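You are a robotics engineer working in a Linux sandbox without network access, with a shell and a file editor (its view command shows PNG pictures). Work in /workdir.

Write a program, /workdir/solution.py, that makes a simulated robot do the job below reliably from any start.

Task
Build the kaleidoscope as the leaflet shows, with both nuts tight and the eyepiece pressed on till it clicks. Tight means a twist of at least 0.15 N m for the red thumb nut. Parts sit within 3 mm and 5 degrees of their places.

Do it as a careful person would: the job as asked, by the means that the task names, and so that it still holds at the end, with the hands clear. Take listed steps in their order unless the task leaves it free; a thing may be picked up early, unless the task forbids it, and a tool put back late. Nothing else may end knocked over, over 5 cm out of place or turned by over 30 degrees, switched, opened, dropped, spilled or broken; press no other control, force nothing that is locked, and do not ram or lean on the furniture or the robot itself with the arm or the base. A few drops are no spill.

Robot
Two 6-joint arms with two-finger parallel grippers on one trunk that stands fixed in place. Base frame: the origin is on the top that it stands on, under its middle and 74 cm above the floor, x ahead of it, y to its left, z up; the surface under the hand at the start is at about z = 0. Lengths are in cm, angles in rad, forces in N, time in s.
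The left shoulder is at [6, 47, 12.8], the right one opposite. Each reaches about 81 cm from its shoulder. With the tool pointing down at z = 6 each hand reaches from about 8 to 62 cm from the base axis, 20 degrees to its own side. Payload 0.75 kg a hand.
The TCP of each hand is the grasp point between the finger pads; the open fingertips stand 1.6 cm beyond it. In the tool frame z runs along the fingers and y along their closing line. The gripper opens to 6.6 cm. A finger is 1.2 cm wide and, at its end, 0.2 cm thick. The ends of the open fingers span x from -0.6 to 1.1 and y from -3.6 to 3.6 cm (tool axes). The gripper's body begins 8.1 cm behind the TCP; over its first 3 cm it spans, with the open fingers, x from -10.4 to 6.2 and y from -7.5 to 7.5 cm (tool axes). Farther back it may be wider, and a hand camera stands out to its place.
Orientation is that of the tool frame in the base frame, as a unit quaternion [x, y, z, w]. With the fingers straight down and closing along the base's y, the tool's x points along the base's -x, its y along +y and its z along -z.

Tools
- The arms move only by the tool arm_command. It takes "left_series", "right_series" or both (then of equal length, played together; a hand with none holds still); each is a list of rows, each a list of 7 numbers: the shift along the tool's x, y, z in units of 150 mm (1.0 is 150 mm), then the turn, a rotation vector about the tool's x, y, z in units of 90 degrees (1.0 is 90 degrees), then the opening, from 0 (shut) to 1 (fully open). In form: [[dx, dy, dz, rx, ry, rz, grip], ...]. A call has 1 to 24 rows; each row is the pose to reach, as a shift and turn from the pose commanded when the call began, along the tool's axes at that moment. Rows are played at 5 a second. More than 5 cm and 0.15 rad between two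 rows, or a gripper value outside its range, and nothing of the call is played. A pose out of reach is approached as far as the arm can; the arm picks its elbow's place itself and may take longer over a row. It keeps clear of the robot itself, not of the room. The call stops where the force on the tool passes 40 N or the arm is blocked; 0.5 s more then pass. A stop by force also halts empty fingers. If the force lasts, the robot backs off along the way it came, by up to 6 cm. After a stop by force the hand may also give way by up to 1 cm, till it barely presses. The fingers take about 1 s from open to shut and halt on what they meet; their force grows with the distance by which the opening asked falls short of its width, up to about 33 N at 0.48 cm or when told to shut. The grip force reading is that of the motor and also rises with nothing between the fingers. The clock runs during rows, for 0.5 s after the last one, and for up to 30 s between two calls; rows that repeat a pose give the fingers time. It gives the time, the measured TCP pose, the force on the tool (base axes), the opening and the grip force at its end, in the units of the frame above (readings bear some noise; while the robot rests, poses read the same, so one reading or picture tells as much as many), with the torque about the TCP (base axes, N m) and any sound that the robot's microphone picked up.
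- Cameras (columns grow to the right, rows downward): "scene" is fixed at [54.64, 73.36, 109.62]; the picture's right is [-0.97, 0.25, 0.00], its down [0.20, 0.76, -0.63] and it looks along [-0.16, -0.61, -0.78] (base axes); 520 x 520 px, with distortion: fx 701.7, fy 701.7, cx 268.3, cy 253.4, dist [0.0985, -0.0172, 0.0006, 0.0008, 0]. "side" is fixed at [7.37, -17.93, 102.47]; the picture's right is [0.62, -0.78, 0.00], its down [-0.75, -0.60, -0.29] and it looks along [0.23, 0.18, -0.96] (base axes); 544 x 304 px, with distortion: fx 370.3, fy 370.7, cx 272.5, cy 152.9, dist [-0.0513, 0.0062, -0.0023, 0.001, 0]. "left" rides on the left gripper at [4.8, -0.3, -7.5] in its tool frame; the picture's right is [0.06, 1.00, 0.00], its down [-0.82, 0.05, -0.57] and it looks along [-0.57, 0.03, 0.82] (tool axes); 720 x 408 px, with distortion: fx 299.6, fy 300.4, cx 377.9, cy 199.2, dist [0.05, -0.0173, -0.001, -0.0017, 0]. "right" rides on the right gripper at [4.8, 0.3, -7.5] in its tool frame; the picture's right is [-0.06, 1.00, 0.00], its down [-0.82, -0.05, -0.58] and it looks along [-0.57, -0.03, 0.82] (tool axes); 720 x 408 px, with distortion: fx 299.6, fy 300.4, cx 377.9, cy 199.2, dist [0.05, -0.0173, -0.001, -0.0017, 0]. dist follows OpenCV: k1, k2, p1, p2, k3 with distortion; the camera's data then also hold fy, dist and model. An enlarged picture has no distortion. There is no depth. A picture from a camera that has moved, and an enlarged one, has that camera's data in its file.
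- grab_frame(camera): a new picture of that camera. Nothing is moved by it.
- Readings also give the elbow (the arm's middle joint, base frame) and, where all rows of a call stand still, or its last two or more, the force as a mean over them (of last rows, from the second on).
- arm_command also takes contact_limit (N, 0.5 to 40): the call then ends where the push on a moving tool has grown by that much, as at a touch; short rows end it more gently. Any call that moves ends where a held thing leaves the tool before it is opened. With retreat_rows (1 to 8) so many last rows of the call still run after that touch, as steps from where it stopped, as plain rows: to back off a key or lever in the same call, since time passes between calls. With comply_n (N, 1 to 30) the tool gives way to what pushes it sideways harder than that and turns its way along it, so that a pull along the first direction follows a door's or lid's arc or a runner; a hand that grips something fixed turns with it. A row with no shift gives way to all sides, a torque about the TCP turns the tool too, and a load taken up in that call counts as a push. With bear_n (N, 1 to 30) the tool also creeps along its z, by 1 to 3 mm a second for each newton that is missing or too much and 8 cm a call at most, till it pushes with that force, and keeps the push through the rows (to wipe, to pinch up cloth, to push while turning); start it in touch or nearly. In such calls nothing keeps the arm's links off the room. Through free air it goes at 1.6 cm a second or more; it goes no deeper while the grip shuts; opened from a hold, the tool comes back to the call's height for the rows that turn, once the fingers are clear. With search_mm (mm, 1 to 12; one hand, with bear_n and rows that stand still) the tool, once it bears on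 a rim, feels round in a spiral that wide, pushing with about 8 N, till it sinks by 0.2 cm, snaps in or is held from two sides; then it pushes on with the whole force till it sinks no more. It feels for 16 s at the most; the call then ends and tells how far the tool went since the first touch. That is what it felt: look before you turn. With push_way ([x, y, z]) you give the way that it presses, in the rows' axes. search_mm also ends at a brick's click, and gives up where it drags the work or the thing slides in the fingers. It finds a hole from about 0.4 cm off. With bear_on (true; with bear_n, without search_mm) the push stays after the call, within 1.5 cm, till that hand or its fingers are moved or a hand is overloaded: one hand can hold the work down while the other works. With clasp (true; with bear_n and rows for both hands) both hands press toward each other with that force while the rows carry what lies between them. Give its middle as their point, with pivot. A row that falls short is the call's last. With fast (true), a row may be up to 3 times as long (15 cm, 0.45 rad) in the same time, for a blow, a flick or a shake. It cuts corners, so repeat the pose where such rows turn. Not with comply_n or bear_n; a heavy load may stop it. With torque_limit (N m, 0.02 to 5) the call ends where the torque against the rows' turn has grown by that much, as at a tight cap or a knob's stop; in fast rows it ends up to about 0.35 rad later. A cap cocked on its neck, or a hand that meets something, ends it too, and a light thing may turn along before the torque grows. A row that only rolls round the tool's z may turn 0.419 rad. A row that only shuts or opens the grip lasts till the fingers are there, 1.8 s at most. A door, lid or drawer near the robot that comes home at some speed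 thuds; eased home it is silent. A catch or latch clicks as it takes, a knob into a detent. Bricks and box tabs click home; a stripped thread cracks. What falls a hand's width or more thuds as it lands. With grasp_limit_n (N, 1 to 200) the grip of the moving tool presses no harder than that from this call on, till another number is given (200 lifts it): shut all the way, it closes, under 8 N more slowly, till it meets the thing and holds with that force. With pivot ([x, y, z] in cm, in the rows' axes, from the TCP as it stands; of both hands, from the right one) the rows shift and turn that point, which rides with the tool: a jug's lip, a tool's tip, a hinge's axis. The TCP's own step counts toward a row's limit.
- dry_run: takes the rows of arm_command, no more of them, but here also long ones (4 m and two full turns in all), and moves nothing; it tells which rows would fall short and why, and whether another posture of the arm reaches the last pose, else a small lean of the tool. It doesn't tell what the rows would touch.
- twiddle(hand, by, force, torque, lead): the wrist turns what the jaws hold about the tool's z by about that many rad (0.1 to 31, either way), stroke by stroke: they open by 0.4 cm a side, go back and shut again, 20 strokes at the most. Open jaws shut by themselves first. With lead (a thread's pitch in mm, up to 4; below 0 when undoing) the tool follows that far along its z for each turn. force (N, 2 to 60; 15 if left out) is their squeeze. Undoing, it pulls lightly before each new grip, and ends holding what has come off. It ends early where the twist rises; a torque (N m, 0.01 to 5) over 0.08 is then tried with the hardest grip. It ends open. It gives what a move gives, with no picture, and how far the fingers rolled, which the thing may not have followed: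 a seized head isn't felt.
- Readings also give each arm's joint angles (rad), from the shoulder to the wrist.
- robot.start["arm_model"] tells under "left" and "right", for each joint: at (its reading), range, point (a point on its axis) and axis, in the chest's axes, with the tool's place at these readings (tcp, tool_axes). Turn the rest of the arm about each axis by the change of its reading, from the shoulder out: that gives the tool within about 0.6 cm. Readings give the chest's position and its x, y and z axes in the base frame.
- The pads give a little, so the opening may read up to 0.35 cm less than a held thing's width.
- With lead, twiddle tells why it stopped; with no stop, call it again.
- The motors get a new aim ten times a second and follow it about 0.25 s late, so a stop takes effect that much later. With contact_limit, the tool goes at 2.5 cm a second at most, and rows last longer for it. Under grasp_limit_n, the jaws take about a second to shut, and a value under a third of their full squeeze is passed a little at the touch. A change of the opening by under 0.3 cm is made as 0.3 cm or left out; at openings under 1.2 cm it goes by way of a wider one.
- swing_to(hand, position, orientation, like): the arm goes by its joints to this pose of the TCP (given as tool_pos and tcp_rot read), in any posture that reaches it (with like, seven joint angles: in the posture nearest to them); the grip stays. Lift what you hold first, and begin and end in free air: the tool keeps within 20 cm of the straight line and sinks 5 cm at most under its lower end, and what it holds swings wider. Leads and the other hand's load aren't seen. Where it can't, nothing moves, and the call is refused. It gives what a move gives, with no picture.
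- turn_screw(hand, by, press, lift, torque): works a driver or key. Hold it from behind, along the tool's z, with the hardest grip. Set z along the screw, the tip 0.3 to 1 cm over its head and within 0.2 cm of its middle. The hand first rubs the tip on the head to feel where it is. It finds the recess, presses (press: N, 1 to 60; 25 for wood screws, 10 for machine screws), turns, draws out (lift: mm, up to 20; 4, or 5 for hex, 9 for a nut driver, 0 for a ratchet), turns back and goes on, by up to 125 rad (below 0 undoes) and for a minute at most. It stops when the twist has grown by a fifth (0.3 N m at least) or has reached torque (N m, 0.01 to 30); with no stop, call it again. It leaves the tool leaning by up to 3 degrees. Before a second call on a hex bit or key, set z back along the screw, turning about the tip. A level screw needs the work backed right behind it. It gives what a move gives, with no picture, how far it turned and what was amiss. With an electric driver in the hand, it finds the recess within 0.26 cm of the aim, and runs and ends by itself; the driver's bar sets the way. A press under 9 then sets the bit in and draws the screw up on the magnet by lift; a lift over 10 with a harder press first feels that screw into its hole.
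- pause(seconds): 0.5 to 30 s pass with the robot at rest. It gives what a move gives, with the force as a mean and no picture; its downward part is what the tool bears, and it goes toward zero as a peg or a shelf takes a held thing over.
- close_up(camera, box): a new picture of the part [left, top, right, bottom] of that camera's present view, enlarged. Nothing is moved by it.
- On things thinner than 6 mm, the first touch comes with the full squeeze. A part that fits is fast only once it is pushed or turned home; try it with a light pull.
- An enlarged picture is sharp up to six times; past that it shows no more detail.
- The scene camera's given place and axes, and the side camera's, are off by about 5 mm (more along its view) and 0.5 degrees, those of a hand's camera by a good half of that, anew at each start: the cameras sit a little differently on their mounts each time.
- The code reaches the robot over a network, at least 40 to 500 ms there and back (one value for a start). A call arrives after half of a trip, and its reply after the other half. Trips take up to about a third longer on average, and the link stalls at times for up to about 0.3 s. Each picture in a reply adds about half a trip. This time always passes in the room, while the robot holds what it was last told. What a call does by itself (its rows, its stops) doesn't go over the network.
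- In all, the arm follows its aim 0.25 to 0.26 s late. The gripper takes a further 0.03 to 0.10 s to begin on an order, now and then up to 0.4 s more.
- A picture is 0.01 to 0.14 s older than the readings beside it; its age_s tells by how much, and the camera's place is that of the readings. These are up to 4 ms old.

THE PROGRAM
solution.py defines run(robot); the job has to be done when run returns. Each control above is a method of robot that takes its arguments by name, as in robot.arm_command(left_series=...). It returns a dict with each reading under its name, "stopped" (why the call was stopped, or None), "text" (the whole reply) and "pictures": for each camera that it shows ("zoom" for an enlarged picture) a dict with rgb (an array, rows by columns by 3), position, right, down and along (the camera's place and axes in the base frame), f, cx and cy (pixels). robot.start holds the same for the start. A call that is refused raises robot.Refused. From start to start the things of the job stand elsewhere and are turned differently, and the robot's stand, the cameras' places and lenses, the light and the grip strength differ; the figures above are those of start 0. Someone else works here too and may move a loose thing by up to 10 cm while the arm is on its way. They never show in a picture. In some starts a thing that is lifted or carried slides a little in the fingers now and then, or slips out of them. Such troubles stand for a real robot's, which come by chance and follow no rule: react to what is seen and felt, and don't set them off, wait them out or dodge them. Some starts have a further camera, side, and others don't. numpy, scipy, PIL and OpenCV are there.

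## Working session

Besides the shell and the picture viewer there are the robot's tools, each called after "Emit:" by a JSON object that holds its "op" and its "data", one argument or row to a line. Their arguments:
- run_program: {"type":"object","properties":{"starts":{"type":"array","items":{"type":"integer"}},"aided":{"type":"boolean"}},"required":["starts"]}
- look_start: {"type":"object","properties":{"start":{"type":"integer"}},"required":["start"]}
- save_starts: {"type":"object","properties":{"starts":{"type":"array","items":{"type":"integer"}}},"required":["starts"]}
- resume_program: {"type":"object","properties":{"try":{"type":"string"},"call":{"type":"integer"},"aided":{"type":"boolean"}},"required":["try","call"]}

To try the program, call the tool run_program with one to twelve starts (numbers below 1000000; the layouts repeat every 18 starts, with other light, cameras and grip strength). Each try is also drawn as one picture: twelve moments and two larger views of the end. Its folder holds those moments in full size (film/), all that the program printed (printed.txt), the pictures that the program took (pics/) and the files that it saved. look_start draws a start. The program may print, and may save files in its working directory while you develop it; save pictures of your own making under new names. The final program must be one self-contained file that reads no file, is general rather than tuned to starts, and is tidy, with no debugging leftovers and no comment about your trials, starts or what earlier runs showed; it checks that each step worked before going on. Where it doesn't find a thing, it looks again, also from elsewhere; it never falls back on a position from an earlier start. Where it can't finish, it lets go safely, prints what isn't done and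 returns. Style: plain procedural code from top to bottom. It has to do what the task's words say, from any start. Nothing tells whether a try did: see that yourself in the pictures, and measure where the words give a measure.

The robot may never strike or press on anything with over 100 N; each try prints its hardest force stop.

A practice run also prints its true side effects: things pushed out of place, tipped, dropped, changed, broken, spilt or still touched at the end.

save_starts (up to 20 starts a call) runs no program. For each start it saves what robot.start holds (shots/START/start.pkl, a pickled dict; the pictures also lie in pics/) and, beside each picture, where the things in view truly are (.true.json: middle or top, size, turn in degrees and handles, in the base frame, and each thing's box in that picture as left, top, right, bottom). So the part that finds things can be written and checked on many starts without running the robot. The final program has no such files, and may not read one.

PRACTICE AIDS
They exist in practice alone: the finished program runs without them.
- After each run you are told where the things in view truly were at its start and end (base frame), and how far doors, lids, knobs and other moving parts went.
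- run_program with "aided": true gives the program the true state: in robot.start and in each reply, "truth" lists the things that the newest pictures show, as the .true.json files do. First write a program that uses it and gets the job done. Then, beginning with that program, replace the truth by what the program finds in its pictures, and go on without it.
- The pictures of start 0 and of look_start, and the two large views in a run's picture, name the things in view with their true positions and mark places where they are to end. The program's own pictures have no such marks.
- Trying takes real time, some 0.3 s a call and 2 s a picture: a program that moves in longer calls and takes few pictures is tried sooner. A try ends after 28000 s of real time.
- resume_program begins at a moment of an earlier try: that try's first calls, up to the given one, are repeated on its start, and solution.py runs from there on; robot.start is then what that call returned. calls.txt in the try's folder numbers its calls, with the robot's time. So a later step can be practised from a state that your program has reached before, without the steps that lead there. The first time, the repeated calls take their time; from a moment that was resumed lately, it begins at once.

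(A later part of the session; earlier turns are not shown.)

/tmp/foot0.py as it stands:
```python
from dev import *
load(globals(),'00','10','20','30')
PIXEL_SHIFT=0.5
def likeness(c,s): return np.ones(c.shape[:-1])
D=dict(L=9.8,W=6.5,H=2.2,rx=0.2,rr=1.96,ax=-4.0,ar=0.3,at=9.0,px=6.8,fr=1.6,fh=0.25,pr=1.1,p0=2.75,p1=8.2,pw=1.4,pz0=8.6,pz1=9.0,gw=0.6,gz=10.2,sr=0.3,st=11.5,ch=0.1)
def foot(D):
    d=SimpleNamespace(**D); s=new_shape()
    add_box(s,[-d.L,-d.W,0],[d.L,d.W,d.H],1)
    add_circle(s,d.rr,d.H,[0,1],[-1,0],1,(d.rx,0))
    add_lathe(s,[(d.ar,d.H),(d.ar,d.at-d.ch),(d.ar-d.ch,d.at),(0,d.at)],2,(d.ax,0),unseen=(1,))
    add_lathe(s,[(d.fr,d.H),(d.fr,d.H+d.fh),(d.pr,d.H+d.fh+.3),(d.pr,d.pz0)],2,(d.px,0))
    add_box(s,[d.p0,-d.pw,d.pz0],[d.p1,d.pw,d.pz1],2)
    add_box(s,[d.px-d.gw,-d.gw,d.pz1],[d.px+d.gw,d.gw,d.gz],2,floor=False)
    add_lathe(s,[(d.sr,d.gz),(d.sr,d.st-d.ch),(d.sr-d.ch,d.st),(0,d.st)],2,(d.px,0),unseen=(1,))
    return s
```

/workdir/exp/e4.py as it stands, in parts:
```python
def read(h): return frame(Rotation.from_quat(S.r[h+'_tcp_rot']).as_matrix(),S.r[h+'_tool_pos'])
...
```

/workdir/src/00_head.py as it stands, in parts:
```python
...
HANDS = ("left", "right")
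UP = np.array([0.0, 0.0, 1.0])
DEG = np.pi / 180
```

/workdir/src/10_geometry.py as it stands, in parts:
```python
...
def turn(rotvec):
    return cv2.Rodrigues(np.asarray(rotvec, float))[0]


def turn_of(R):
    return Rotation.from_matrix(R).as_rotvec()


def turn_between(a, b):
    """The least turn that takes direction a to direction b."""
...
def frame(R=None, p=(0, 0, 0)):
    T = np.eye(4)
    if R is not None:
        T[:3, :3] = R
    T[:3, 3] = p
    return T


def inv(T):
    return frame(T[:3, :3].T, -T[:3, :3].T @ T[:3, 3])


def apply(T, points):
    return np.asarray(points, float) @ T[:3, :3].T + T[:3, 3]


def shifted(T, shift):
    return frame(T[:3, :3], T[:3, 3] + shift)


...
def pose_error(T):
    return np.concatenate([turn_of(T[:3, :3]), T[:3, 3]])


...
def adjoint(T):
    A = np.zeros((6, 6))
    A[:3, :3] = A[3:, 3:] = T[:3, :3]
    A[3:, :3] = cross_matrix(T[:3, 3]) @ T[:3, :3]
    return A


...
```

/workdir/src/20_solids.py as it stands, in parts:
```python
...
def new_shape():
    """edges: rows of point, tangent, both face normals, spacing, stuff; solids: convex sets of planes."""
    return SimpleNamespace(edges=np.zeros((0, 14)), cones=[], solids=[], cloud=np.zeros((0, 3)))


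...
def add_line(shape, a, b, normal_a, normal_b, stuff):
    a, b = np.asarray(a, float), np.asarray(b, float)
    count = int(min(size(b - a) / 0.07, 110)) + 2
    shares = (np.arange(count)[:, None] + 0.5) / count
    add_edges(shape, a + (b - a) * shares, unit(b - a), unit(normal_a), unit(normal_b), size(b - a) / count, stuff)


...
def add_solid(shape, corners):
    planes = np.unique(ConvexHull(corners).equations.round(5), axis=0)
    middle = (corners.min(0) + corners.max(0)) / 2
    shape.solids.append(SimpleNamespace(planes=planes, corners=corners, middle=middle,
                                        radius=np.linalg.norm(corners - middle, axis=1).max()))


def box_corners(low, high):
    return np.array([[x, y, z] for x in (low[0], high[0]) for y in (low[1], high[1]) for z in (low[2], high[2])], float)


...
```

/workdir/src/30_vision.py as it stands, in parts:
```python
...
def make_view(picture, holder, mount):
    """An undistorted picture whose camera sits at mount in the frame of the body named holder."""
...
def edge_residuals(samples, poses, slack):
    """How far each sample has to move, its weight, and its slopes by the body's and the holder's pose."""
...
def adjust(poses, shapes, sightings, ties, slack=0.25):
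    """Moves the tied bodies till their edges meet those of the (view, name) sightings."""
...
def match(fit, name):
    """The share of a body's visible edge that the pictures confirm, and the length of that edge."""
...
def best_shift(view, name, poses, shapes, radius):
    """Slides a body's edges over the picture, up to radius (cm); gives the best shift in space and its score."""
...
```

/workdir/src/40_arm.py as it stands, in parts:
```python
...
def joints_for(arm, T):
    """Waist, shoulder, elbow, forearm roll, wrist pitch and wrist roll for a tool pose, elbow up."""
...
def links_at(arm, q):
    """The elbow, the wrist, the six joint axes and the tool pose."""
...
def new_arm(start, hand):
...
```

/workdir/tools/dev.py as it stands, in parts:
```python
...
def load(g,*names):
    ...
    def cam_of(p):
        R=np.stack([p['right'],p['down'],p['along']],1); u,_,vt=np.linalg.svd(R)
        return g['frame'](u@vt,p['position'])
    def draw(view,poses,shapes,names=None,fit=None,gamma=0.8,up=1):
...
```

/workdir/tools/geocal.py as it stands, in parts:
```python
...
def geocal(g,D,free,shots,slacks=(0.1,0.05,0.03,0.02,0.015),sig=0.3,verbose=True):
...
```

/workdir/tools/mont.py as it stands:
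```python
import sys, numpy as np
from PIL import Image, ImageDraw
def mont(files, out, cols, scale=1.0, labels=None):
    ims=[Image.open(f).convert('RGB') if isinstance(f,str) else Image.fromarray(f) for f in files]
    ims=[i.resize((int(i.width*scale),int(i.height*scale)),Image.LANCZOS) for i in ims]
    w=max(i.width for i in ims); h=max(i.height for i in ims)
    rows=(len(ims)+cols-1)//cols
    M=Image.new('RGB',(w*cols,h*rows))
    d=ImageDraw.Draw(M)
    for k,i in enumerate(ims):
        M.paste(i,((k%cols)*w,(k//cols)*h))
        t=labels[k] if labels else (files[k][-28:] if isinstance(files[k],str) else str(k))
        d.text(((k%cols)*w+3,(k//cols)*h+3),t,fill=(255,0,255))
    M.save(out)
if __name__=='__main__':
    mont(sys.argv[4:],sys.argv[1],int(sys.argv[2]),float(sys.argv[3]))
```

Emit:
{"op": "run_program", "data": {
  "starts": [13,11],
  "aided": true
}}

```text
start 13: the program ran to its end; ended at 398 s after 366 calls; force stops 0; side effects: none; picture: runs/006_start13/film.png
truly, at the start (base frame, cm): kaleidoscope foot middle [31.0, 1.0, 6.8], turned -90.0 degrees; round mirror middle [42.8, -0.2, 2.0], turned 73.0 degrees; black spacer middle [18.1, 14.2, 1.9], turned 45.0 degrees; blue glass wheel middle [33.5, 20.0, 2.0], turned -90.0 degrees; orange glass wheel middle [25.0, -18.0, 2.0], turned -90.0 degrees; wooden arm middle [42.0, -12.0, 1.7], turned -90.0 degrees; brass tube middle [24.4, -40.2, 2.0], turned -9.0 degrees; mirror prism middle [42.5, 9.0, 6.9], turned -90.0 degrees; red thumb nut middle [19.5, -7.3, 1.9], turned -150.0 degrees; red thumb nut middle [15.4, 8.5, 1.2], turned -89.0 degrees; black eyepiece middle [43.2, 29.5, 2.2], turned -86.0 degrees; kaleidoscope board middle [42.5, 1.0, 1.6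], turned -90.0 degrees; kaleidoscope leaflet middle [57.2, 1.0, 14.3], turned -90.0 degrees; blue glass block middle [30.8, 37.7, 1.1], turned -100.0 degrees; blue glass block middle [22.5, 37.8, 1.1], turned 75.0 degrees; white glass block middle [39.8, 38.3, 1.1], turned -105.0 degrees
truly, at the end (base frame, cm): kaleidoscope foot middle [31.0, 1.0, 6.8], turned -90.0 degrees; round mirror middle [42.8, -0.2, 2.0], turned 73.0 degrees; black spacer middle [18.1, 14.2, 1.9], turned 45.0 degrees; blue glass wheel middle [33.5, 20.0, 2.0], turned -90.0 degrees; orange glass wheel middle [25.0, -18.0, 2.0], turned -90.0 degrees; wooden arm middle [42.0, -12.0, 1.7], turned -90.0 degrees; brass tube middle [24.4, -40.2, 2.0], turned -9.0 degrees; mirror prism middle [42.5, 9.0, 6.9], turned -90.0 degrees; red thumb nut middle [19.5, -7.3, 1.9], turned -150.0 degrees; red thumb nut middle [15.4, 8.5, 1.2], turned -89.0 degrees; black eyepiece middle [43.2, 29.5, 2.2], turned -86.0 degrees; blue glass block middle [22.5, 37.8, 1.1], turned 75.0 degrees; blue glass block middle [30.8, 37.7, 1.1], turned -100.0 degrees; green glass block middle [22.2, 49.3, 1.1], turned -15.0 degrees; blue glass block middle [30.6, 48.5, 1.1], turned -30.0 degrees; white glass block middle [39.8, 38.3, 1.1], turned -105.0 degrees

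start 11: the program ran to its end; ended at 348 s after 366 calls; force stops 0; side effects: none; picture: runs/006_start11/film.png
truly, at the start (base frame, cm): kaleidoscope foot middle [29.9, 0.5, 6.8], turned -88.0 degrees; round mirror middle [17.1, 11.9, 2.0], turned 17.0 degrees; black spacer middle [27.9, 29.1, 1.9], turned 65.0 degrees; blue glass wheel middle [29.2, 18.1, 2.0], turned 85.0 degrees; orange glass wheel middle [21.2, -25.2, 2.0], turned -61.0 degrees; wooden arm middle [41.3, -12.2, 1.7], turned -88.0 degrees; brass tube middle [45.8, -28.7, 6.4], turned -15.0 degrees; mirror prism middle [41.2, 8.8, 6.9], turned -88.0 degrees; red thumb nut middle [17.2, 1.3, 1.9], turned -165.0 degrees; red thumb nut middle [16.8, 17.5, 1.9], turned 168.0 degrees; black eyepiece middle [43.0, 30.1, 2.2], turned -22.0 degrees; kaleidoscope board middle [41.4, 0.8, 1.6], turned -88.0 degrees; kaleidoscope leaflet middle [56.1, 1.2, 14.3], turned -88.0 degrees; blue glass block middle [30.8, 37.7, 1.1], turned -100.0 degrees; white glass block middle [39.8, 38.3, 1.1], turned -105.0 degrees; blue glass block middle [22.5, 37.8, 1.1], turned 75.0 degrees
truly, at the end (base frame, cm): kaleidoscope foot middle [29.9, 0.5, 6.8], turned -88.0 degrees; round mirror middle [17.1, 11.9, 2.0], turned 17.0 degrees; black spacer middle [27.9, 29.1, 1.9], turned 65.0 degrees; blue glass wheel middle [29.2, 18.1, 2.0], turned 85.0 degrees; orange glass wheel middle [21.2, -25.2, 2.0], turned -61.0 degrees; wooden arm middle [41.3, -12.2, 1.7], turned -88.0 degrees; brass tube middle [45.8, -28.7, 6.4], turned -15.0 degrees; mirror prism middle [41.2, 8.8, 6.9], turned -88.0 degrees; red thumb nut middle [17.2, 1.3, 1.9], turned -165.0 degrees; red thumb nut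 middle [16.8, 17.5, 1.9], turned 168.0 degrees; black eyepiece middle [43.0, 30.1, 2.2], turned -22.0 degrees; blue glass block middle [30.8, 37.7, 1.1], turned -100.0 degrees; green glass block middle [22.2, 49.3, 1.1], turned -15.0 degrees; blue glass block middle [30.6, 48.5, 1.1], turned -30.0 degrees; white glass block middle [39.8, 38.3, 1.1], turned -105.0 degrees; blue glass block middle [38.9, 48.2, 1.1], turned -80.0 degrees
```

```bash
cd /workdir
cat > src/25_shapes.py <<'E'
DARK, WALNUT, BRASS, RED, BLUE, ORANGE, PALE, ANY = range(8)
PIXEL_SHIFT = 0.5


def hand_shape(gap):
    """The gripper in its tool frame, with the finger edges that its own camera sees."""
    shape = new_shape()
    for side in (-1, 1):
        def corner(back, near, outer):
            return [0.91 + 0.195 * back if near else -0.11 - 0.355 * back,
                    side * (gap / 2 + (0.11 + 0.44 * back if outer else 0.097 * back)), TIP - back]
        inner, outer, near, far = [0, -side, -0.1], [0, side, 0.44], [1, 0, 0.2], [-1, 0, 0.36]
        add_line(shape, corner(0, 1, 0), corner(0, 0, 0), inner, UP, DARK)
        add_line(shape, corner(0, 1, 1), corner(3.3, 1, 1), near, outer, DARK)
        add_line(shape, corner(0, 0, 0), corner(4.5, 0, 0), far, inner, DARK)
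        add_line(shape, corner(0, 1, 0), corner(3, 1, 0), near, inner, DARK)
        wedge = [corner(back, n, o) for back in (0, 5) for n in (0, 1) for o in (0, 1)]
        add_solid(shape, np.array(wedge + [corner(7, 0, 0), [-2.6, side * (gap / 2 + 2.35), TIP - 7]]))
        root = [[x, side * (gap / 2 + y), z] for x, z in ((2.0, -3.7), (2.55, -4.9), (2.5, -5.6), (2.25, -8.2), (-2.2, -8.2), (-2.9, -5.6))
                for y in (0.097 * (TIP - z), 2.35)]
        add_solid(shape, np.array(root))
    add_solid(shape, box_corners([-2.3, -7.5, -10.8], [2.3, 7.5, -8.0]))
    add_solid(shape, box_corners([-3.2, -3.6, -22], [3.2, 3.6, -10.8]))
    add_solid(shape, np.array([[x, y, z] for y in (-2.4, 2.4) for x, z in ((-9.4, -10), (-10.7, -12.5), (-7.5, -14.5), (-3, -14), (-3, -12))]))
    return shape
TIP = 1.55
E
cat > /tmp/t2.py <<'E'
exec(open('/tmp/foot0.py').read())
from geocal import geocal
load(globals(),'25','40')
def likeness(c,s): return np.ones(c.shape[:-1])
def tool(rd,h): return frame(Rotation.from_quat(rd[h+'_tcp_rot']).as_matrix(),rd[h+'_tool_pos'])
HS=hand_shape(6.6)
out={}
allshots=[]
for run,F in (('006_start13',frame(turn(UP*-90*DEG),[31,1,1])),('006_start11',frame(turn(UP*-88*DEG),[29.9,.5,1]))):
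  L=pickle.load(open(f'runs/{run}/log.pkl','rb'))
  for h in HANDS:
    I=[i for i,l in enumerate(L) if l['cam']==h and 'mv' in l]
    m0=np.mean([inv(tool(L[i]['read'],h))@cam_of(L[i]['pic']) for i in I],0); u,_,vt=np.linalg.svd(m0[:3,:3]); m0[:3,:3]=u@vt
    print('mount sd',np.std([inv(tool(L[i]['read'],h))@cam_of(L[i]['pic']) for i in I],0).max())
    si=[(make_view(L[i+1]['pic'],'cam',np.eye(4)),'hand') for i in I[:6]]
    poses={'cam':m0,'hand':np.eye(4)}
    sh,sc=best_shift(*si[0],poses,{'hand':HS},0.8); poses['cam']=shifted(m0,-sh)
    fit=adjust(poses,{'hand':HS},si,[tie('cam',None,m0,0.35*DEG,[.2,.2,.4])],0.25); m=fit.poses['cam']
    print(h,'mount',pose_error(inv(m0)@m),match(fit,'hand'))
    shapes={'foot':foot(D),'hand':HS}; rows=[]; last=np.eye(4)
    for i in I:
        T=tool(L[i]['read'],h)
        views=[make_view(L[j]['pic'],'hand',m) for j in ([i,i+1] if L[i]['tag']=='cal' else [i])]
        best=None
        for init in (T,T@last):
            poses={'hand':init,'foot':F}
            sh,sc=best_shift(views[0],'foot',poses,shapes,3.5)
            C=(init@m)[:3,3]; d=F[:3,3]+[0,0,2]-C; Rr=turn_between(d+sh,d)
            poses['hand']=frame(Rr,C-Rr@C)@init
            ties=[tie('hand',None,T,0.1,1.5)]
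            fit=adjust(poses,shapes,[(views[0],'foot')],ties,0.7)
            fit=adjust(fit.poses,shapes,[(v,'foot') for v in views],ties,0.15)
            if best is None or match(fit,'foot')[0]>match(best,'foot')[0]: best=fit
        fit=best; last=inv(T)@fit.poses['hand']
        allshots.append(dict(poses=fit.poses,sightings=[(v,'foot') for v in views],ties=ties,build=lambda D:{'foot':foot(D),'hand':HS},key='a',run=run,h=h,mv=L[i]['mv'],tag=L[i]['tag'],T=T,q=match(fit,'foot')[0],mount=m,mount0=m0))
    print([round(s['q'],2) for s in allshots[-len(I):]])
cal=[s for s in allshots if s['tag']=='cal' and s['q']>.6]
free=[k for k in D if k not in('L','ch','sr')]
D=geocal(globals(),D,free,cal,(0.1,0.07,0.05,0.03,0.02,0.015),0.3)
shapes={'foot':foot(D),'hand':HS}
res=[]
for s in allshots:
    fit=adjust(s['poses'],shapes,s['sightings'],s['ties'],0.1)
    res.append(dict(run=s['run'],h=s['h'],mv=s['mv'],tag=s['tag'],read=s['T'],true=fit.poses['hand'],q=match(fit,'foot')[0],cov=fit.covariance,mount=s['mount'],mount0=s['mount0']))
pickle.dump((res,D),open('/tmp/res.pkl','wb'))
print([round(r['q'],2) for r in res if r['tag']=='cal'])
E
time ./py /tmp/t2.py
```

```text
mount sd 0.030727174051616384
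left mount [-0.006  0.006  0.002 -0.109  0.005 -0.078] (0.8889381840515278, 100.25247556852027)
[0.81, 0.83, 0.86, 0.82, 0.84, 0.77, 0.84, 0.83, 0.81, 0.83, 0.79, 0.79, 0.82, 0.83, 0.87, 0.79, 0.83, 0.85, 0.84, 0.82, 0.84, 0.82, 0.83, 0.85, 0.84, 0.82, 0.84, 0.83, 0.85, 0.85, 0.84, 0.84, 0.84, 0.84, 0.85, 0.84, 0.85, 0.78, 0.79, 0.79, 0.82, 0.83, 0.82, 0.83, 0.83, 0.82, 0.81, 0.82, 0.82, 0.82]
mount sd 0.04567214433558283
right mount [-0.004 -0.008  0.002  0.207 -0.123 -0.293] (0.8831162678449022, 100.5152918940552)
[0.75, 0.8, 0.76, 0.8, 0.74, 0.78, 0.78, 0.77, 0.74, 0.82, 0.78, 0.76, 0.79, 0.79, 0.79, 0.75, 0.8, 0.77, 0.82, 0.78, 0.83, 0.78, 0.8, 0.82, 0.77, 0.82, 0.78, 0.77, 0.77, 0.76, 0.78, 0.78, 0.78, 0.77, 0.77, 0.78, 0.77, 0.79, 0.79, 0.78, 0.78, 0.78, 0.75, 0.72, 0.71, 0.73, 0.77, 0.74, 0.74, 0.75]
mount sd 0.0420529195762416
left mount [-0.003  0.006 -0.004  0.065  0.121  0.705] (0.8931958732579529, 93.08416710252399)
[0.82, 0.85, 0.85, 0.81, 0.86, 0.78, 0.84, 0.85, 0.78, 0.81, 0.79, 0.8, 0.82, 0.81, 0.84, 0.77, 0.83, 0.83, 0.85, 0.82, 0.84, 0.83, 0.84, 0.84, 0.83, 0.83, 0.83, 0.84, 0.84, 0.84, 0.83, 0.82, 0.81, 0.82, 0.84, 0.84, 0.83, 0.77, 0.77, 0.76, 0.82, 0.82, 0.81, 0.81, 0.81, 0.81, 0.81, 0.81, 0.82, 0.82]
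mount sd 0.0396068832316635
right mount [ 0.004 -0.006  0.006 -0.29  -0.015  0.29 ] (0.8709423888243234, 93.63941832707354)
[0.73, 0.8, 0.79, 0.82, 0.75, 0.79, 0.74, 0.77, 0.77, 0.74, 0.67, 0.8, 0.76, 0.75, 0.78, 0.77, 0.75, 0.71, 0.78, 0.75, 0.79, 0.7, 0.82, 0.75, 0.8, 0.74, 0.73, 0.73, 0.72, 0.72, 0.72, 0.7, 0.69, 0.68, 0.7, 0.7, 0.71, 0.75, 0.79, 0.78, 0.78, 0.78, 0.78, 0.75, 0.75, 0.8, 0.65, 0.65, 0.66, 0.66]
slack 0.1 support 0.870 rms 0.0440 maxstep 0.114
slack 0.07 support 0.859 rms 0.0308 maxstep 0.062
slack 0.05 support 0.846 rms 0.0282 maxstep 0.051
slack 0.03 support 0.825 rms 0.0272 maxstep 0.032
slack 0.02 support 0.821 rms 0.0268 maxstep 0.028
slack 0.015 support 0.823 rms 0.0265 maxstep 0.022
W=6.504(0.001), H=2.322(0.002), rx=0.197(0.001), rr=1.962(0.001), ax=-4.021(0.001), ar=0.279(0.001), at=9.056(0.005), px=6.800(0.001), fr=1.599(0.001), fh=0.414(0.002), pr=1.087(0.001), p0=2.813(0.002), p1=8.269(0.002), pw=1.384(0.001), pz0=8.550(0.004), pz1=8.919(0.003), gw=0.573(0.001), gz=10.120(0.004), st=11.291(0.006)
[0.83, 0.87, 0.87, 0.84, 0.88, 0.8, 0.88, 0.85, 0.84, 0.87, 0.82, 0.82, 0.83, 0.85, 0.87, 0.81, 0.85, 0.85, 0.87, 0.85, 0.86, 0.83, 0.87, 0.86, 0.85, 0.85, 0.79, 0.85, 0.77, 0.87, 0.81, 0.83, 0.83, 0.83, 0.84, 0.85, 0.85, 0.78, 0.85, 0.83, 0.81, 0.82, 0.84, 0.85, 0.86, 0.81, 0.86, 0.83, 0.84, 0.87, 0.8, 0.84, 0.82, 0.89, 0.87, 0.83, 0.89, 0.8, 0.87, 0.85, 0.84, 0.86, 0.81, 0.83, 0.84, 0.84, 0.85, 0.78, 0.84, 0.85, 0.87, 0.86, 0.86, 0.85, 0.86, 0.86, 0.84, 0.86, 0.77, 0.86, 0.85, 0.83, 0.76, 0.86, 0.79, 0.82, 0.82, 0.81, 0.74, 0.82, 0.82, 0.77, 0.81, 0.82, 0.78, 0.79, 0.81, 0.82, 0.82, 0.73, 0.85, 0.82, 0.85, 0.8]
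real	0m47.114s
user	0m46.199s
sys	0m1.342s
```

```bash
cd /workdir; cat > /tmp/t3.py <<'E'
exec(open('/tmp/foot0.py').read())
load(globals(),'25','40')
def likeness(c,s): return np.ones(c.shape[:-1])
res,D=pickle.load(open('/tmp/res.pkl','rb'))
shapes={'foot':foot(D),'hand':hand_shape(6.6)}
ims=[]
for run,F in (('006_start13',frame(turn(UP*-90*DEG),[31,1,1])),('006_start11',frame(turn(UP*-88*DEG),[29.9,.5,1]))):
  L=pickle.load(open(f'runs/{run}/log.pkl','rb'))
  idx={l['mv']:i for i,l in enumerate(L) if 'mv' in l}
  for h in HANDS:
    R=[r for r in res if r['run']==run and r['h']==h and r['tag']=='cal'][:14]
    d=[];sc={}
    for r in R:
        i=idx[r['mv']]; poses={'hand':r['true'],'foot':F}; ties=[tie('hand',None,r['read'],.1,1.5)]
        v=[make_view(L[j]['pic'],'hand',r['mount']) for j in(i,i+1)]
        # image shift between the full and the zoomed view
        k=v[1].f/v[0].f; M=np.array([[k,0,v[1].centre[0]-k*v[0].centre[0]],[0,k,v[1].centre[1]-k*v[0].centre[1]]])
        a=cv2.warpAffine(v[0].image.mean(2),M,(v[1].width,v[1].height),flags=cv2.INTER_CUBIC); b=cv2.GaussianBlur(v[1].image.mean(2),(0,0),1.2)
        W=np.eye(2,3,dtype=np.float32); _,W=cv2.findTransformECC(a,b,W,cv2.MOTION_AFFINE)
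        d.append([*(W@[360,200,1]-[360,200]),W[0,0]-1,W[1,1]-1])
        for fs in (0.98,0.99,1,1.01,1.02):
            w=SimpleNamespace(**vars(v[1])); w.f*=fs
            fit=adjust(poses,shapes,[(w,'foot')],ties,0.15); g=fit.groups[0]
            rr,ww,_,_=edge_residuals(g,fit.poses,0.03); sc.setdefault(fs,[]).append(np.sqrt((rr**2*ww).sum()/ww.sum()))
            if fs==1 and len(ims)<4 and r is R[5]: 
                im=draw(w,poses,shapes,fit=fit); ims.append(im)
    print(run,h,np.mean(d,0)*[1,1,100,100],np.std(d,0),{k:round(float(np.mean(x)),3) for k,x in sc.items()})
mont(ims,'view/m1.png',2)
E
./py /tmp/t3.py
```

```text
006_start13 left [-0.183 -0.469  0.004 -0.048] [0.231 0.292 0.001 0.001] {0.98: 0.426, 0.99: 0.377, 1: 0.36, 1.01: 0.361, 1.02: 0.383}
006_start13 right [-0.154 -0.414 -0.04  -0.045] [0.375 0.329 0.001 0.001] {0.98: 0.432, 0.99: 0.39, 1: 0.379, 1.01: 0.414, 1.02: 0.459}
006_start11 left [-0.123 -0.365 -0.007 -0.053] [0.429 0.271 0.    0.001] {0.98: 0.424, 0.99: 0.397, 1: 0.377, 1.01: 0.381, 1.02: 0.402}
006_start11 right [-0.359 -0.414 -0.006 -0.093] [0.741 0.555 0.001 0.001] {0.98: 0.462, 0.99: 0.42, 1: 0.421, 1.01: 0.455, 1.02: 0.49}
```

```bash
cd /workdir; cat > /tmp/t4.py <<'E'
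from dev import *
load(globals(),'00','10','40')
res,D=pickle.load(open('/tmp/res.pkl','rb'))
for run in ('006_start13','006_start11'):
  mv,start=pickle.load(open(f'runs/{run}/mv.pkl','rb'))
  for h in HANDS:
    arm=new_arm(start,h)
    R=[r for r in res if r['run']==run and r['h']==h]
    print(run,h)
    for r in R[:12]+(R[26:38] if h=='left' else []):
        q=joints_for(arm,r['read']); e=pose_error(inv(r['read'])@r['true']); dq=joints_for(arm,r['true'])-q
        w=turn_of(r['true'][:3,:3]@r['read'][:3,:3].T)
        print('q',q.round(2),'tool',(e[:3]/DEG).round(1),e[3:].round(2),'world',(w/DEG).round(1),(r['true'][:3,3]-r['read'][:3,3]).round(2),'dq',(dq/DEG).round(1))
  break
E
./py /tmp/t4.py | sed 's/  */ /g'
```

```text
006_start13 left
q [-1.08 0.83 0.62 -0.24 1.9 -1.18] tool [-2.2 -2.2 -2.1] [-0.5 0.06 0.26] world [ 2.8 -2.3 1.1] [ 0.4 0.11 -0.4 ] dq [-0.7 1.5 -2.1 2.9 1.7 -1.9]
q [-1.22 0.07 1.56 0.08 1.35 -0.1 ] tool [-2.8 0.7 -0. ] [-0.15 0.75 0.23] world [ 1.8 -2.2 0.5] [ 0.76 0.16 -0.15] dq [-0.3 0.9 -0.6 2.8 0.7 -0.9]
q [-0.67 0.35 1.24 -0.22 1.61 1.15] tool [-0.3 3.5 -0.9] [0.4 0.25 0.38] world [ 3.5 -1.1 0.4] [ 0.26 0.26 -0.47] dq [-1.1 1. -0.8 3.2 0.9 -1.7]
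q [-1. 0.5 1. -0.05 1.78 0.25] tool [-3. 1.7 -1.7] [0.11 0.52 0.28] world [ 2.7 -2.4 1.2] [ 0.43 0.29 -0.3 ] dq [-0.8 0.6 -0.3 3.2 0.6 -1.8]
q [-1.36 0.35 1.23 -0.1 1.22 -1.09] tool [-1.9 -1.6 0.2] [-0.54 0.32 0.25] world [ 1.4 -1.9 0.5] [ 0.59 0.07 -0.31] dq [-0.2 0.7 -0.7 2.5 0.9 -0.9]
q [-1.13 0.6 1.03 0.24 1.68 0.41] tool [-2.7 2.1 -1.2] [0.03 0.6 0.06] world [ 2.1 -2.8 0.8] [0.6 0.05 0.04] dq [-0.6 1.1 -1.2 3.2 1.1 -1.4]
q [-1.45 0.44 1.23 0.28 1.58 -1.17] tool [-1.6 -2.5 -0.9] [-0.82 0.23 -0.05] world [ 0.7 -2.9 0.7] [ 0.8 -0.04 0.27] dq [-0.2 0.6 -0.8 2.9 0.8 -1. ]
q [-1.19 0.63 0.87 0.23 1.84 -0.09] tool [-3. 0.7 -1.6] [-0.26 0.54 -0.01] world [ 1.9 -2.7 1.2] [0.59 0.03 0.1 ] dq [-0.5 1.3 -1.7 3. 1.5 -1.2]
q [-0.92 0.17 1.65 -0.29 1.17 0.37] tool [-1.6 1.9 0.3] [0.17 0.42 0.44] world [ 2.3 -0.8 -0.3] [ 0.27 0.17 -0.54] dq [-0.6 1. -0.7 2.3 0.7 -1.1]
q [-0.72 0.51 1.12 -0.27 1.5 1.18] tool [-0. 3.7 -0.4] [0.38 0.19 0.44] world [ 3.5 -1.1 -0. ] [ 0.21 0.2 -0.54] dq [-1.1 1.2 -1.3 3.4 1.3 -1.6]
q [-1.09 0.36 1.34 -0.02 1.38 -0.02] tool [-2.8 1.1 -0.3] [-0.1 0.58 0.2 ] world [ 2.3 -1.9 0.5] [ 0.56 0.18 -0.21] dq [-0.5 1. -1. 2.9 1.2 -1.4]
q [-1.09 0.69 0.66 -0.25 1.9 -0.81] tool [-2.8 -1.2 -1.8] [-0.5 0.34 0.31] world [ 2.6 -2.1 1.2] [ 0.49 0.14 -0.45] dq [-0.6 1.2 -1.5 2.9 1.3 -1.5]
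q [-1.1 0.53 1.18 0. 1.44 -0.2 ] tool [-3. 0.5 -0.3] [-0.26 0.51 0.2 ] world [ 2.3 -2. 0.3] [ 0.56 0.12 -0.2 ] dq [-0.6 1.2 -1.3 2.9 1.4 -1.2]
q [-1.11 0.55 1.18 0. 1.44 -0.2 ] tool [-3.1 0.5 -0.3] [-0.26 0.49 0.2 ] world [ 2.3 -2.1 0.2] [ 0.55 0.1 -0.2 ] dq [-0.6 1.1 -1.3 2.9 1.3 -1.3]
q [-1.14 0.55 1.2 0.03 1.44 -0.22] tool [-3. 0.2 -0.3] [-0.27 0.53 0.3 ] world [ 1.9 -2.3 0.2] [ 0.59 0.12 -0.29] dq [-0.5 1. -0.8 2.9 0.7 -1.2]
q [-1.14 0.55 1.19 0.03 1.44 -0.22] tool [-3.1 0.2 -0.3] [-0.29 0.49 0.21] world [ 2. -2.3 0.1] [ 0.57 0.08 -0.2 ] dq [-0.6 1. -1.1 2.9 1. -1.2]
q [-1.14 0.55 1.19 0.03 1.44 -0.2 ] tool [-3. 0.3 -0.3] [-0.29 0.51 0.16] world [ 2.1 -2.3 0.2] [ 0.58 0.07 -0.16] dq [-0.6 1.1 -1.2 2.9 1.2 -1.2]
q [-1.12 0.54 1.22 0.03 1.43 -0.19] tool [-3.1 0.4 -0.3] [-0.25 0.5 0.22] world [ 2.1 -2.3 0.2] [ 0.55 0.11 -0.21] dq [-0.6 1. -1. 3. 1. -1.3]
q [-1.12 0.53 1.22 0.04 1.42 -0.19] tool [-3. 0.2 -0.4] [-0.25 0.5 0.22] world [ 2. -2.3 0.3] [ 0.55 0.11 -0.2 ] dq [-0.6 0.9 -0.9 2.9 0.8 -1.4]
q [-1.12 0.52 1.23 0.03 1.41 -0.2 ] tool [-3. 0.3 -0.3] [-0.26 0.49 0.24] world [ 2. -2.2 0.2] [ 0.56 0.1 -0.22] dq [-0.6 1. -1. 2.9 0.9 -1.3]
q [-1.11 0.52 1.23 0.03 1.41 -0.2 ] tool [-2.9 0.3 -0.3] [-0.25 0.51 0.23] world [ 2. -2.1 0.3] [ 0.56 0.12 -0.21] dq [-0.5 1. -1. 2.8 0.9 -1.3]
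q [-1.11 0.52 1.23 0.03 1.4 -0.21] tool [-3. 0.4 -0.2] [-0.29 0.49 0.23] world [ 2.2 -2.1 0.2] [ 0.57 0.08 -0.22] dq [-0.6 1.1 -1.2 2.9 1.1 -1.3]
q [-1.11 0.52 1.24 0.03 1.41 -0.21] tool [-3.1 0.4 -0.3] [-0.28 0.52 0.22] world [ 2.2 -2.2 0.2] [ 0.58 0.11 -0.21] dq [-0.6 1.1 -1.1 3. 1.1 -1.3]
q [-1.09 0.46 1.29 0.03 1.42 -0.19] tool [-3.1 0.3 -0.3] [-0.26 0.53 0.23] world [ 2.1 -2.3 0.2] [ 0.58 0.13 -0.22] dq [-0.6 1. -0.9 3. 0.8 -1.3]
006_start13 right
q [ 0.93 0.23 1.5 0.34 1.36 -0.19] tool [ 0.4 -0.1 1.9] [-0.23 0.1 0.33] world [-0.5 0.1 -1.8] [-0.04 0.32 -0.25] dq [ 0.6 0.4 -0.1 -0.4 -0.7 2.4]
q [ 1.33 0.59 1. -0.15 1.76 0.81] tool [ 0.3 -0.6 2.2] [-0.19 0.24 0.14] world [ 0.3 -1.1 -2. ] [ 0.07 0.27 -0.2 ] dq [ 0.3 0.5 -0.3 -0.6 -0.3 2.4]
q [1.07 0.84 0.61 0.35 1.76 0.9 ] tool [-0.2 -0.2 2.1] [-0.04 0.29 0.44] world [-0.5 0.1 -2.1] [-0.17 0.33 -0.38] dq [ 0.3 0.3 0.2 -0. -0.8 2.2]
q [ 1.33 0.8 0.67 -0.12 1.69 1.54] tool [-0.4 -0.6 2. ] [0.11 0.18 0.18] world [ 0.5 -0.7 -1.9] [-0.05 0.19 -0.2 ] dq [ 0.3 0. 0.4 -0.5 -0.8 2.3]
q [ 1.22 0.34 1.46 -0.17 1.13 0.25] tool [ 0.1 -0.4 1.8] [-0.12 0.29 0.22] world [ 0.7 -0. -1.7] [-0.14 0.28 -0.21] dq [ 0.4 0.3 0.1 -0.4 -0.6 2.5]
q [1.07 0.72 0.81 0.01 1.74 0.17] tool [ 0.3 -0.3 2.1] [-0.22 0.23 0.27] world [-0.1 -0.7 -2. ] [-0.07 0.28 -0.3 ] dq [ 0.4 0.3 0.1 -0.3 -0.7 2.4]
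q [ 1.04 0.23 1.52 0.23 1.19 -0.18] tool [ 0.2 -0.3 1.6] [-0.07 0.12 0.32] world [ 0. 0.2 -1.6] [-0.11 0.2 -0.27] dq [ 0.4 0.1 0.4 -0.2 -0.9 2. ]
q [ 1.12 0.91 0.53 -0.26 1.91 -1.19] tool [0.6 0.3 2.2] [-0.37 -0.09 0.22] world [ 0.4 -1.3 -1.9] [-0.13 0.27 -0.33] dq [ 0.5 -0. 0.7 -0.4 -1. 2.7]
q [ 0.78 0.51 1.22 0.34 1.51 -1.08] tool [0.2 0.2 1.9] [-0.13 0. 0.37] world [-0.7 0. -1.8] [-0.14 0.19 -0.32] dq [ 0.4 0.1 0.4 -0.3 -0.7 2.2]
q [ 1.09 0.39 1.12 -0.29 1.56 -0.61] tool [0.6 0.1 2.1] [-0.22 -0.02 0.09] world [ 0.6 -0.8 -2. ] [ 0.02 0.22 -0.1 ] dq [ 0.4 0.2 -0. -0.6 -0.4 2.5]
q [ 0.81 0.43 1.24 0.25 1.5 -0.8 ] tool [ 0.4 -0. 1.8] [-0.13 -0.03 0.33] world [-0.3 -0.1 -1.8] [-0.04 0.17 -0.31] dq [ 0.3 0.1 0.4 -0.2 -0.8 2. ]
q [ 1.15 0.35 1.18 -0.16 1.67 -0.1 ] tool [ 0.8 -0.1 2.3] [-0.2 0.1 0.05] world [ 0.1 -1. -2.2] [-0.02 0.22 -0.08] dq [ 0.5 0.3 -0.2 -0.7 -0.2 2.8]
```

```bash
cd /workdir; cat > /tmp/t5.py <<'E'
from dev import *
load(globals(),'00','10','40')
res,D=pickle.load(open('/tmp/res.pkl','rb'))
def jac(arm,q):
    el,wr,ax,T=links_at(arm,q); pts=np.array([arm.shoulder,arm.shoulder,el,wr,wr,wr])
    R=T[:3,:3]; return np.vstack([R.T@ax.T,R.T@np.cross(ax,T[:3,3]-pts).T])
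def torque(arm,q):
    el,wr,ax,T=links_at(arm,q); pts=np.array([arm.shoulder,arm.shoulder,el,wr,wr,wr])
    ms=[(0.8,(arm.shoulder+2*el)/3,1),(0.73,el+(wr-el)*.55,2),(0.8,apply(T,[-1.0,0,-11]),5)]
    return np.array([sum(m*ax[j]@np.cross(c-pts[j],-UP)*.0981 for m,c,k in ms if k>=j) for j in range(6)])
for run,F in (('006_start13',frame(turn(UP*-90*DEG),[31,1,1])),('006_start11',frame(turn(UP*-88*DEG),[29.9,.5,1]))):
  mv,start=pickle.load(open(f'runs/{run}/mv.pkl','rb'))
  for h in HANDS:
    arm=new_arm(start,h)
    R=[r for r in res if r['run']==run and r['h']==h]
    for mode in ('off','off+mount','+foot','+sag','+dir','+gsign'):
        rows=[];ys=[];Ws=[]
        for r in R:
            q=joints_for(arm,r['read']); J=jac(arm,q); e=pose_error(inv(r['read'])@r['true'])
            qc=joints_for(arm,mv[r['mv']]['cmd']); qp=joints_for(arm,mv[r['mv']-1]['read']) if r['mv'] else q
            tq=torque(arm,q)
            cols=[J]; sg=[np.ones(6)*3*DEG]
            if mode!='off': cols.append(np.eye(6)); sg.append([.3*DEG]*3+[.1]*3)
            if mode[0]=='+': cols.append(adjoint(inv(r['read'])@F)); sg.append([.1*DEG,.1*DEG,.4*DEG,.1,.1,.05])
            if mode in('+sag','+dir','+gsign'): cols.append(J*tq); sg.append(np.ones(6)*.5*DEG)
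            if mode in('+dir',): cols.append(J*np.sign(q-qp)*(np.abs(q-qp)>.004)); sg.append(np.ones(6)*.3*DEG)
            if mode in('+gsign',): cols.append(J*np.tanh(tq/.03)); sg.append(np.ones(6)*.3*DEG)
            rows.append(np.hstack(cols)); ys.append(e); Ws.append(np.linalg.inv(r['cov']*2+np.diag(([.08*DEG]*3+[.03]*3))**2)*(1 if r['tag']=='cal' else .3))
        sg=np.concatenate(sg); H=np.diag(sg**-2.); b=0
        for A,y,W in zip(rows,ys,Ws): H=H+A.T@W@A; b=b+A.T@W@y
        x=np.linalg.solve(H,b); E=np.array([y-A@x for A,y in zip(rows,ys)]); E[:,:3]/=DEG
        print(run[-2:],h,mode,'rms',E[:26].std(0).round(2),E[26:].std(0).round(2),'off',(x[:6]/DEG).round(2),'mount',((x[6:9]/DEG).round(2),x[9:12].round(2)) if mode=='+sag' else '',(x[18:]/DEG).round(2) if len(x)>18 else '')
E
./py /tmp/t5.py | sed 's/  */ /g; s/array//g'
```

```text
13 left off rms [0.17 0.14 0.13 0.09 0.1 0.11] [0.04 0.13 0.04 0.02 0.02 0.03] off [-0.66 0.95 -0.93 3.03 0.96 -1.49] mount 
13 left off+mount rms [0.16 0.14 0.12 0.06 0.07 0.09] [0.04 0.13 0.04 0.02 0.01 0.03] off [-0.75 0.48 -0.54 3.14 0.8 -1.54] mount 
13 left +foot rms [0.12 0.14 0.12 0.04 0.03 0.04] [0.04 0.12 0.04 0.02 0.01 0.04] off [-0.86 -0.01 0.07 3.25 0.84 -1.82] mount 
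13 left +sag rms [0.12 0.13 0.12 0.04 0.03 0.04] [0.04 0.12 0.04 0.03 0.01 0.04] off [-0.87 -0.04 -0.72 3.26 0.85 -1.8 ] mount (([ 0.06, 0.24, -0.02]), ([-0.08, -0.02, 0.16])) [ 0. 0.01 0.2 -0.11 0.02 0. ]
13 left +dir rms [0.11 0.13 0.1 0.04 0.03 0.04] [0.05 0.13 0.07 0.02 0.01 0.03] off [-0.86 0.09 -0.86 3.27 0.88 -1.8 ] mount [ 0. -0. 0.22 -0.01 -0.05 -0.04 -0. 0.04 0.06 0.04 0.01 0.06]
13 left +gsign rms [0.12 0.13 0.12 0.04 0.03 0.04] [0.04 0.12 0.04 0.03 0.01 0.04] off [-0.87 -0.03 -0.75 3.26 0.86 -1.81] mount [ 0. 0.01 0.21 -0.11 -0.07 0.01 0. -0. -0.01 0. 0.01 0. ]
13 right off rms [0.13 0.14 0.17 0.06 0.05 0.05] [0.07 0.06 0.04 0.02 0.02 0.03] off [ 0.41 0.22 0.12 -0.43 -0.58 2.41] mount 
13 right off+mount rms [0.12 0.14 0.14 0.05 0.04 0.05] [0.07 0.06 0.04 0.02 0.02 0.03] off [ 0.37 0.08 0.05 -0.46 -0.45 2.35] mount 
13 right +foot rms [0.11 0.12 0.12 0.05 0.04 0.05] [0.07 0.06 0.04 0.02 0.02 0.03] off [ 0.4 0.23 -0.09 -0.5 -0.31 2.22] mount 
13 right +sag rms [0.11 0.11 0.12 0.05 0.04 0.04] [0.07 0.06 0.04 0.02 0.02 0.03] off [ 0.42 0.09 -1.08 -0.55 -0.35 2.21] mount (([-0.05, 0.13, 0.02]), ([-0.04, 0.01, 0.03])) [ 0. 0.02 0.27 -0.56 -0.16 -0.38]
13 right +dir rms [0.1 0.11 0.09 0.04 0.04 0.03] [0.07 0.07 0.06 0.02 0.02 0.03] off [ 0.38 0.34 -1.27 -0.49 -0.34 2.15] mount [ 0. 0. 0.3 -0.43 -0.21 -0.16 -0.03 0.05 0.05 0.02 0.03 0.05]
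13 right +gsign rms [0.11 0.11 0.11 0.04 0.04 0.04] [0.07 0.06 0.04 0.02 0.02 0.03] off [ 0.42 0.1 -1.04 -0.54 -0.44 2.2 ] mount [ 0. 0.02 0.28 -0.54 -0.24 0.02 0. 0. -0.01 -0.01 0.01 -0.14]
11 left off rms [0.21 0.19 0.17 0.06 0.05 0.05] [0.11 0.33 0.07 0.06 0.03 0.07] off [ 1.67 -0.45 1.25 -4.32 -0.48 -0. ] mount 
11 left off+mount rms [0.17 0.17 0.14 0.06 0.05 0.05] [0.11 0.33 0.06 0.06 0.03 0.07] off [ 1.75 -0.61 1.18 -4.34 -0.41 0.07] mount 
11 left +foot rms [0.15 0.16 0.11 0.05 0.04 0.03] [0.11 0.33 0.06 0.06 0.03 0.07] off [ 1.83 -0.15 0.64 -4.43 -0.16 0.19] mount 
11 left +sag rms [0.14 0.14 0.1 0.04 0.04 0.04] [0.11 0.33 0.06 0.06 0.03 0.07] off [ 1.83 -0.39 0.03 -4.43 -0.19 0.2 ] mount (([0.05, 0.29, 0. ]), ([-0.05, -0.03, -0.03])) [ 0. 0.03 0.2 -0.41 -0.41 -0.19]
11 left +dir rms [0.14 0.13 0.09 0.05 0.03 0.04] [0.12 0.33 0.07 0.06 0.03 0.07] off [ 1.83 -0.35 -0.05 -4.42 -0.16 0.2 ] mount [ 0. 0.03 0.2 -0.29 -0.44 -0.22 0. 0.02 0.04 0.05 0.02 0.04]
11 left +gsign rms [0.14 0.14 0.1 0.04 0.04 0.04] [0.11 0.33 0.06 0.06 0.03 0.07] off [ 1.83 -0.38 0. -4.43 -0.23 0.21] mount [ 0. 0.03 0.21 -0.51 -0.53 0.02 0. -0. 0. 0.01 0.01 -0.08]
11 right off rms [0.21 0.19 0.15 0.05 0.06 0.05] [0.05 0.06 0.06 0.02 0.02 0.01] off [ 0.51 0.61 -0.35 -1.17 -0.01 -3.17] mount 
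11 right off+mount rms [0.19 0.19 0.14 0.05 0.05 0.04] [0.05 0.06 0.06 0.02 0.02 0.01] off [ 0.54 0.33 -0.2 -1.2 -0.06 -3.12] mount 
11 right +foot rms [0.14 0.19 0.13 0.04 0.05 0.04] [0.05 0.06 0.07 0.01 0.01 0.01] off [ 0.59 0.24 -0.05 -1.23 0.07 -2.83] mount 
11 right +sag rms [0.11 0.17 0.14 0.04 0.05 0.04] [0.05 0.06 0.06 0.01 0.01 0.01] off [ 0.6 0.2 0.06 -1.25 0. -2.83] mount (([-0.06, 0.27, -0.03]), ([-0.05, 0.02, 0. ])) [ 0. 0.01 -0.01 -0.52 -0.49 -0.38]
11 right +dir rms [0.11 0.16 0.11 0.04 0.04 0.03] [0.07 0.06 0.08 0.01 0.02 0.02] off [ 0.57 0.28 -0.13 -1.21 -0. -2.89] mount [ 0. 0. 0.02 -0.19 -0.58 -0.18 -0.02 0. 0.03 0.07 0.01 0.05]
11 right +gsign rms [0.11 0.17 0.13 0.04 0.05 0.04] [0.05 0.06 0.07 0.01 0.01 0.01] off [ 0.59 0.2 0.16 -1.25 -0.09 -2.84] mount [ 0. 0. -0.02 -0.75 -0.38 -0.01 0. 0. 0. 0.04 -0.02 -0.15]
```

```bash
cd /workdir
cat > /tmp/t6.py <<'E'
from dev import *
load(globals(),'00','10','40')
from PIL import Image
def plot(series,W=700,H=150):
    im=np.full((H,W,3),255,np.uint8); lo=min(s.min() for s in series); hi=max(s.max() for s in series)
    for s,c in zip(series,[(255,0,0),(0,0,255),(0,160,0)]):
        p=np.stack([np.linspace(5,W-5,len(s)),H-5-(s-lo)/(hi-lo)*(H-10)],1).astype(np.int32); cv2.polylines(im,[p],False,c,1,cv2.LINE_AA)
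        for x in p: cv2.circle(im,tuple(x),1,c,-1)
    cv2.putText(im,'%.2f..%.2f'%(lo,hi),(500,15),0,.45,(0,0,0)); return im
ims=[]
for run in ('006_start13','006_start11'):
  mv,start=pickle.load(open(f'runs/{run}/mv.pkl','rb'))
  for h in HANDS:
    arm=new_arm(start,h); M=[m for m in mv if m['h']==h]
    qc=np.array([joints_for(arm,m['cmd']) for m in M])/DEG; q=np.array([joints_for(arm,m['read']) for m in M])/DEG
    print(run,h,'big: err',(q-qc)[:28].mean(0),(q-qc)[:28].std(0),'walk',(q-qc)[29:-1].mean(0),(q-qc)[29:-1].std(0),[m['stopped'] for m in M if m['stopped']])
    if run=='006_start13' and h=='left':
        for j in range(6): ims+=[plot([qc[28:-1,j],q[28:-1,j]]),plot([(q-qc)[:,j]])]
mont(ims,'view/m1.png',2)
E
./py /tmp/t6.py
```

```text
006_start13 left big: err [-0.005  0.656  0.643 -0.025 -0.117  0.039] [0.16  0.684 0.673 0.347 0.356 0.372] walk [-0.056  1.125  0.543  0.039 -0.111  0.018] [0.143 0.555 0.378 0.189 0.233 0.252] []
006_start13 right big: err [ 0.033  0.768  0.668 -0.104 -0.081  0.066] [0.122 0.698 0.577 0.373 0.412 0.274] walk [ 0.076  1.225  0.425 -0.092 -0.009  0.031] [0.145 0.592 0.346 0.187 0.249 0.204] []
006_start11 left big: err [-0.031  0.708  0.535  0.054 -0.027  0.04 ] [0.166 0.715 0.749 0.31  0.395 0.335] walk [-0.023  1.121  0.536  0.061 -0.071  0.028] [0.143 0.547 0.412 0.187 0.234 0.232] []
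006_start11 right big: err [ 0.018  0.867  0.621 -0.063 -0.068  0.086] [0.148 0.753 0.58  0.41  0.439 0.282] walk [ 0.014  1.196  0.443 -0.069  0.051  0.007] [0.173 0.568 0.343 0.178 0.243 0.223] []
```

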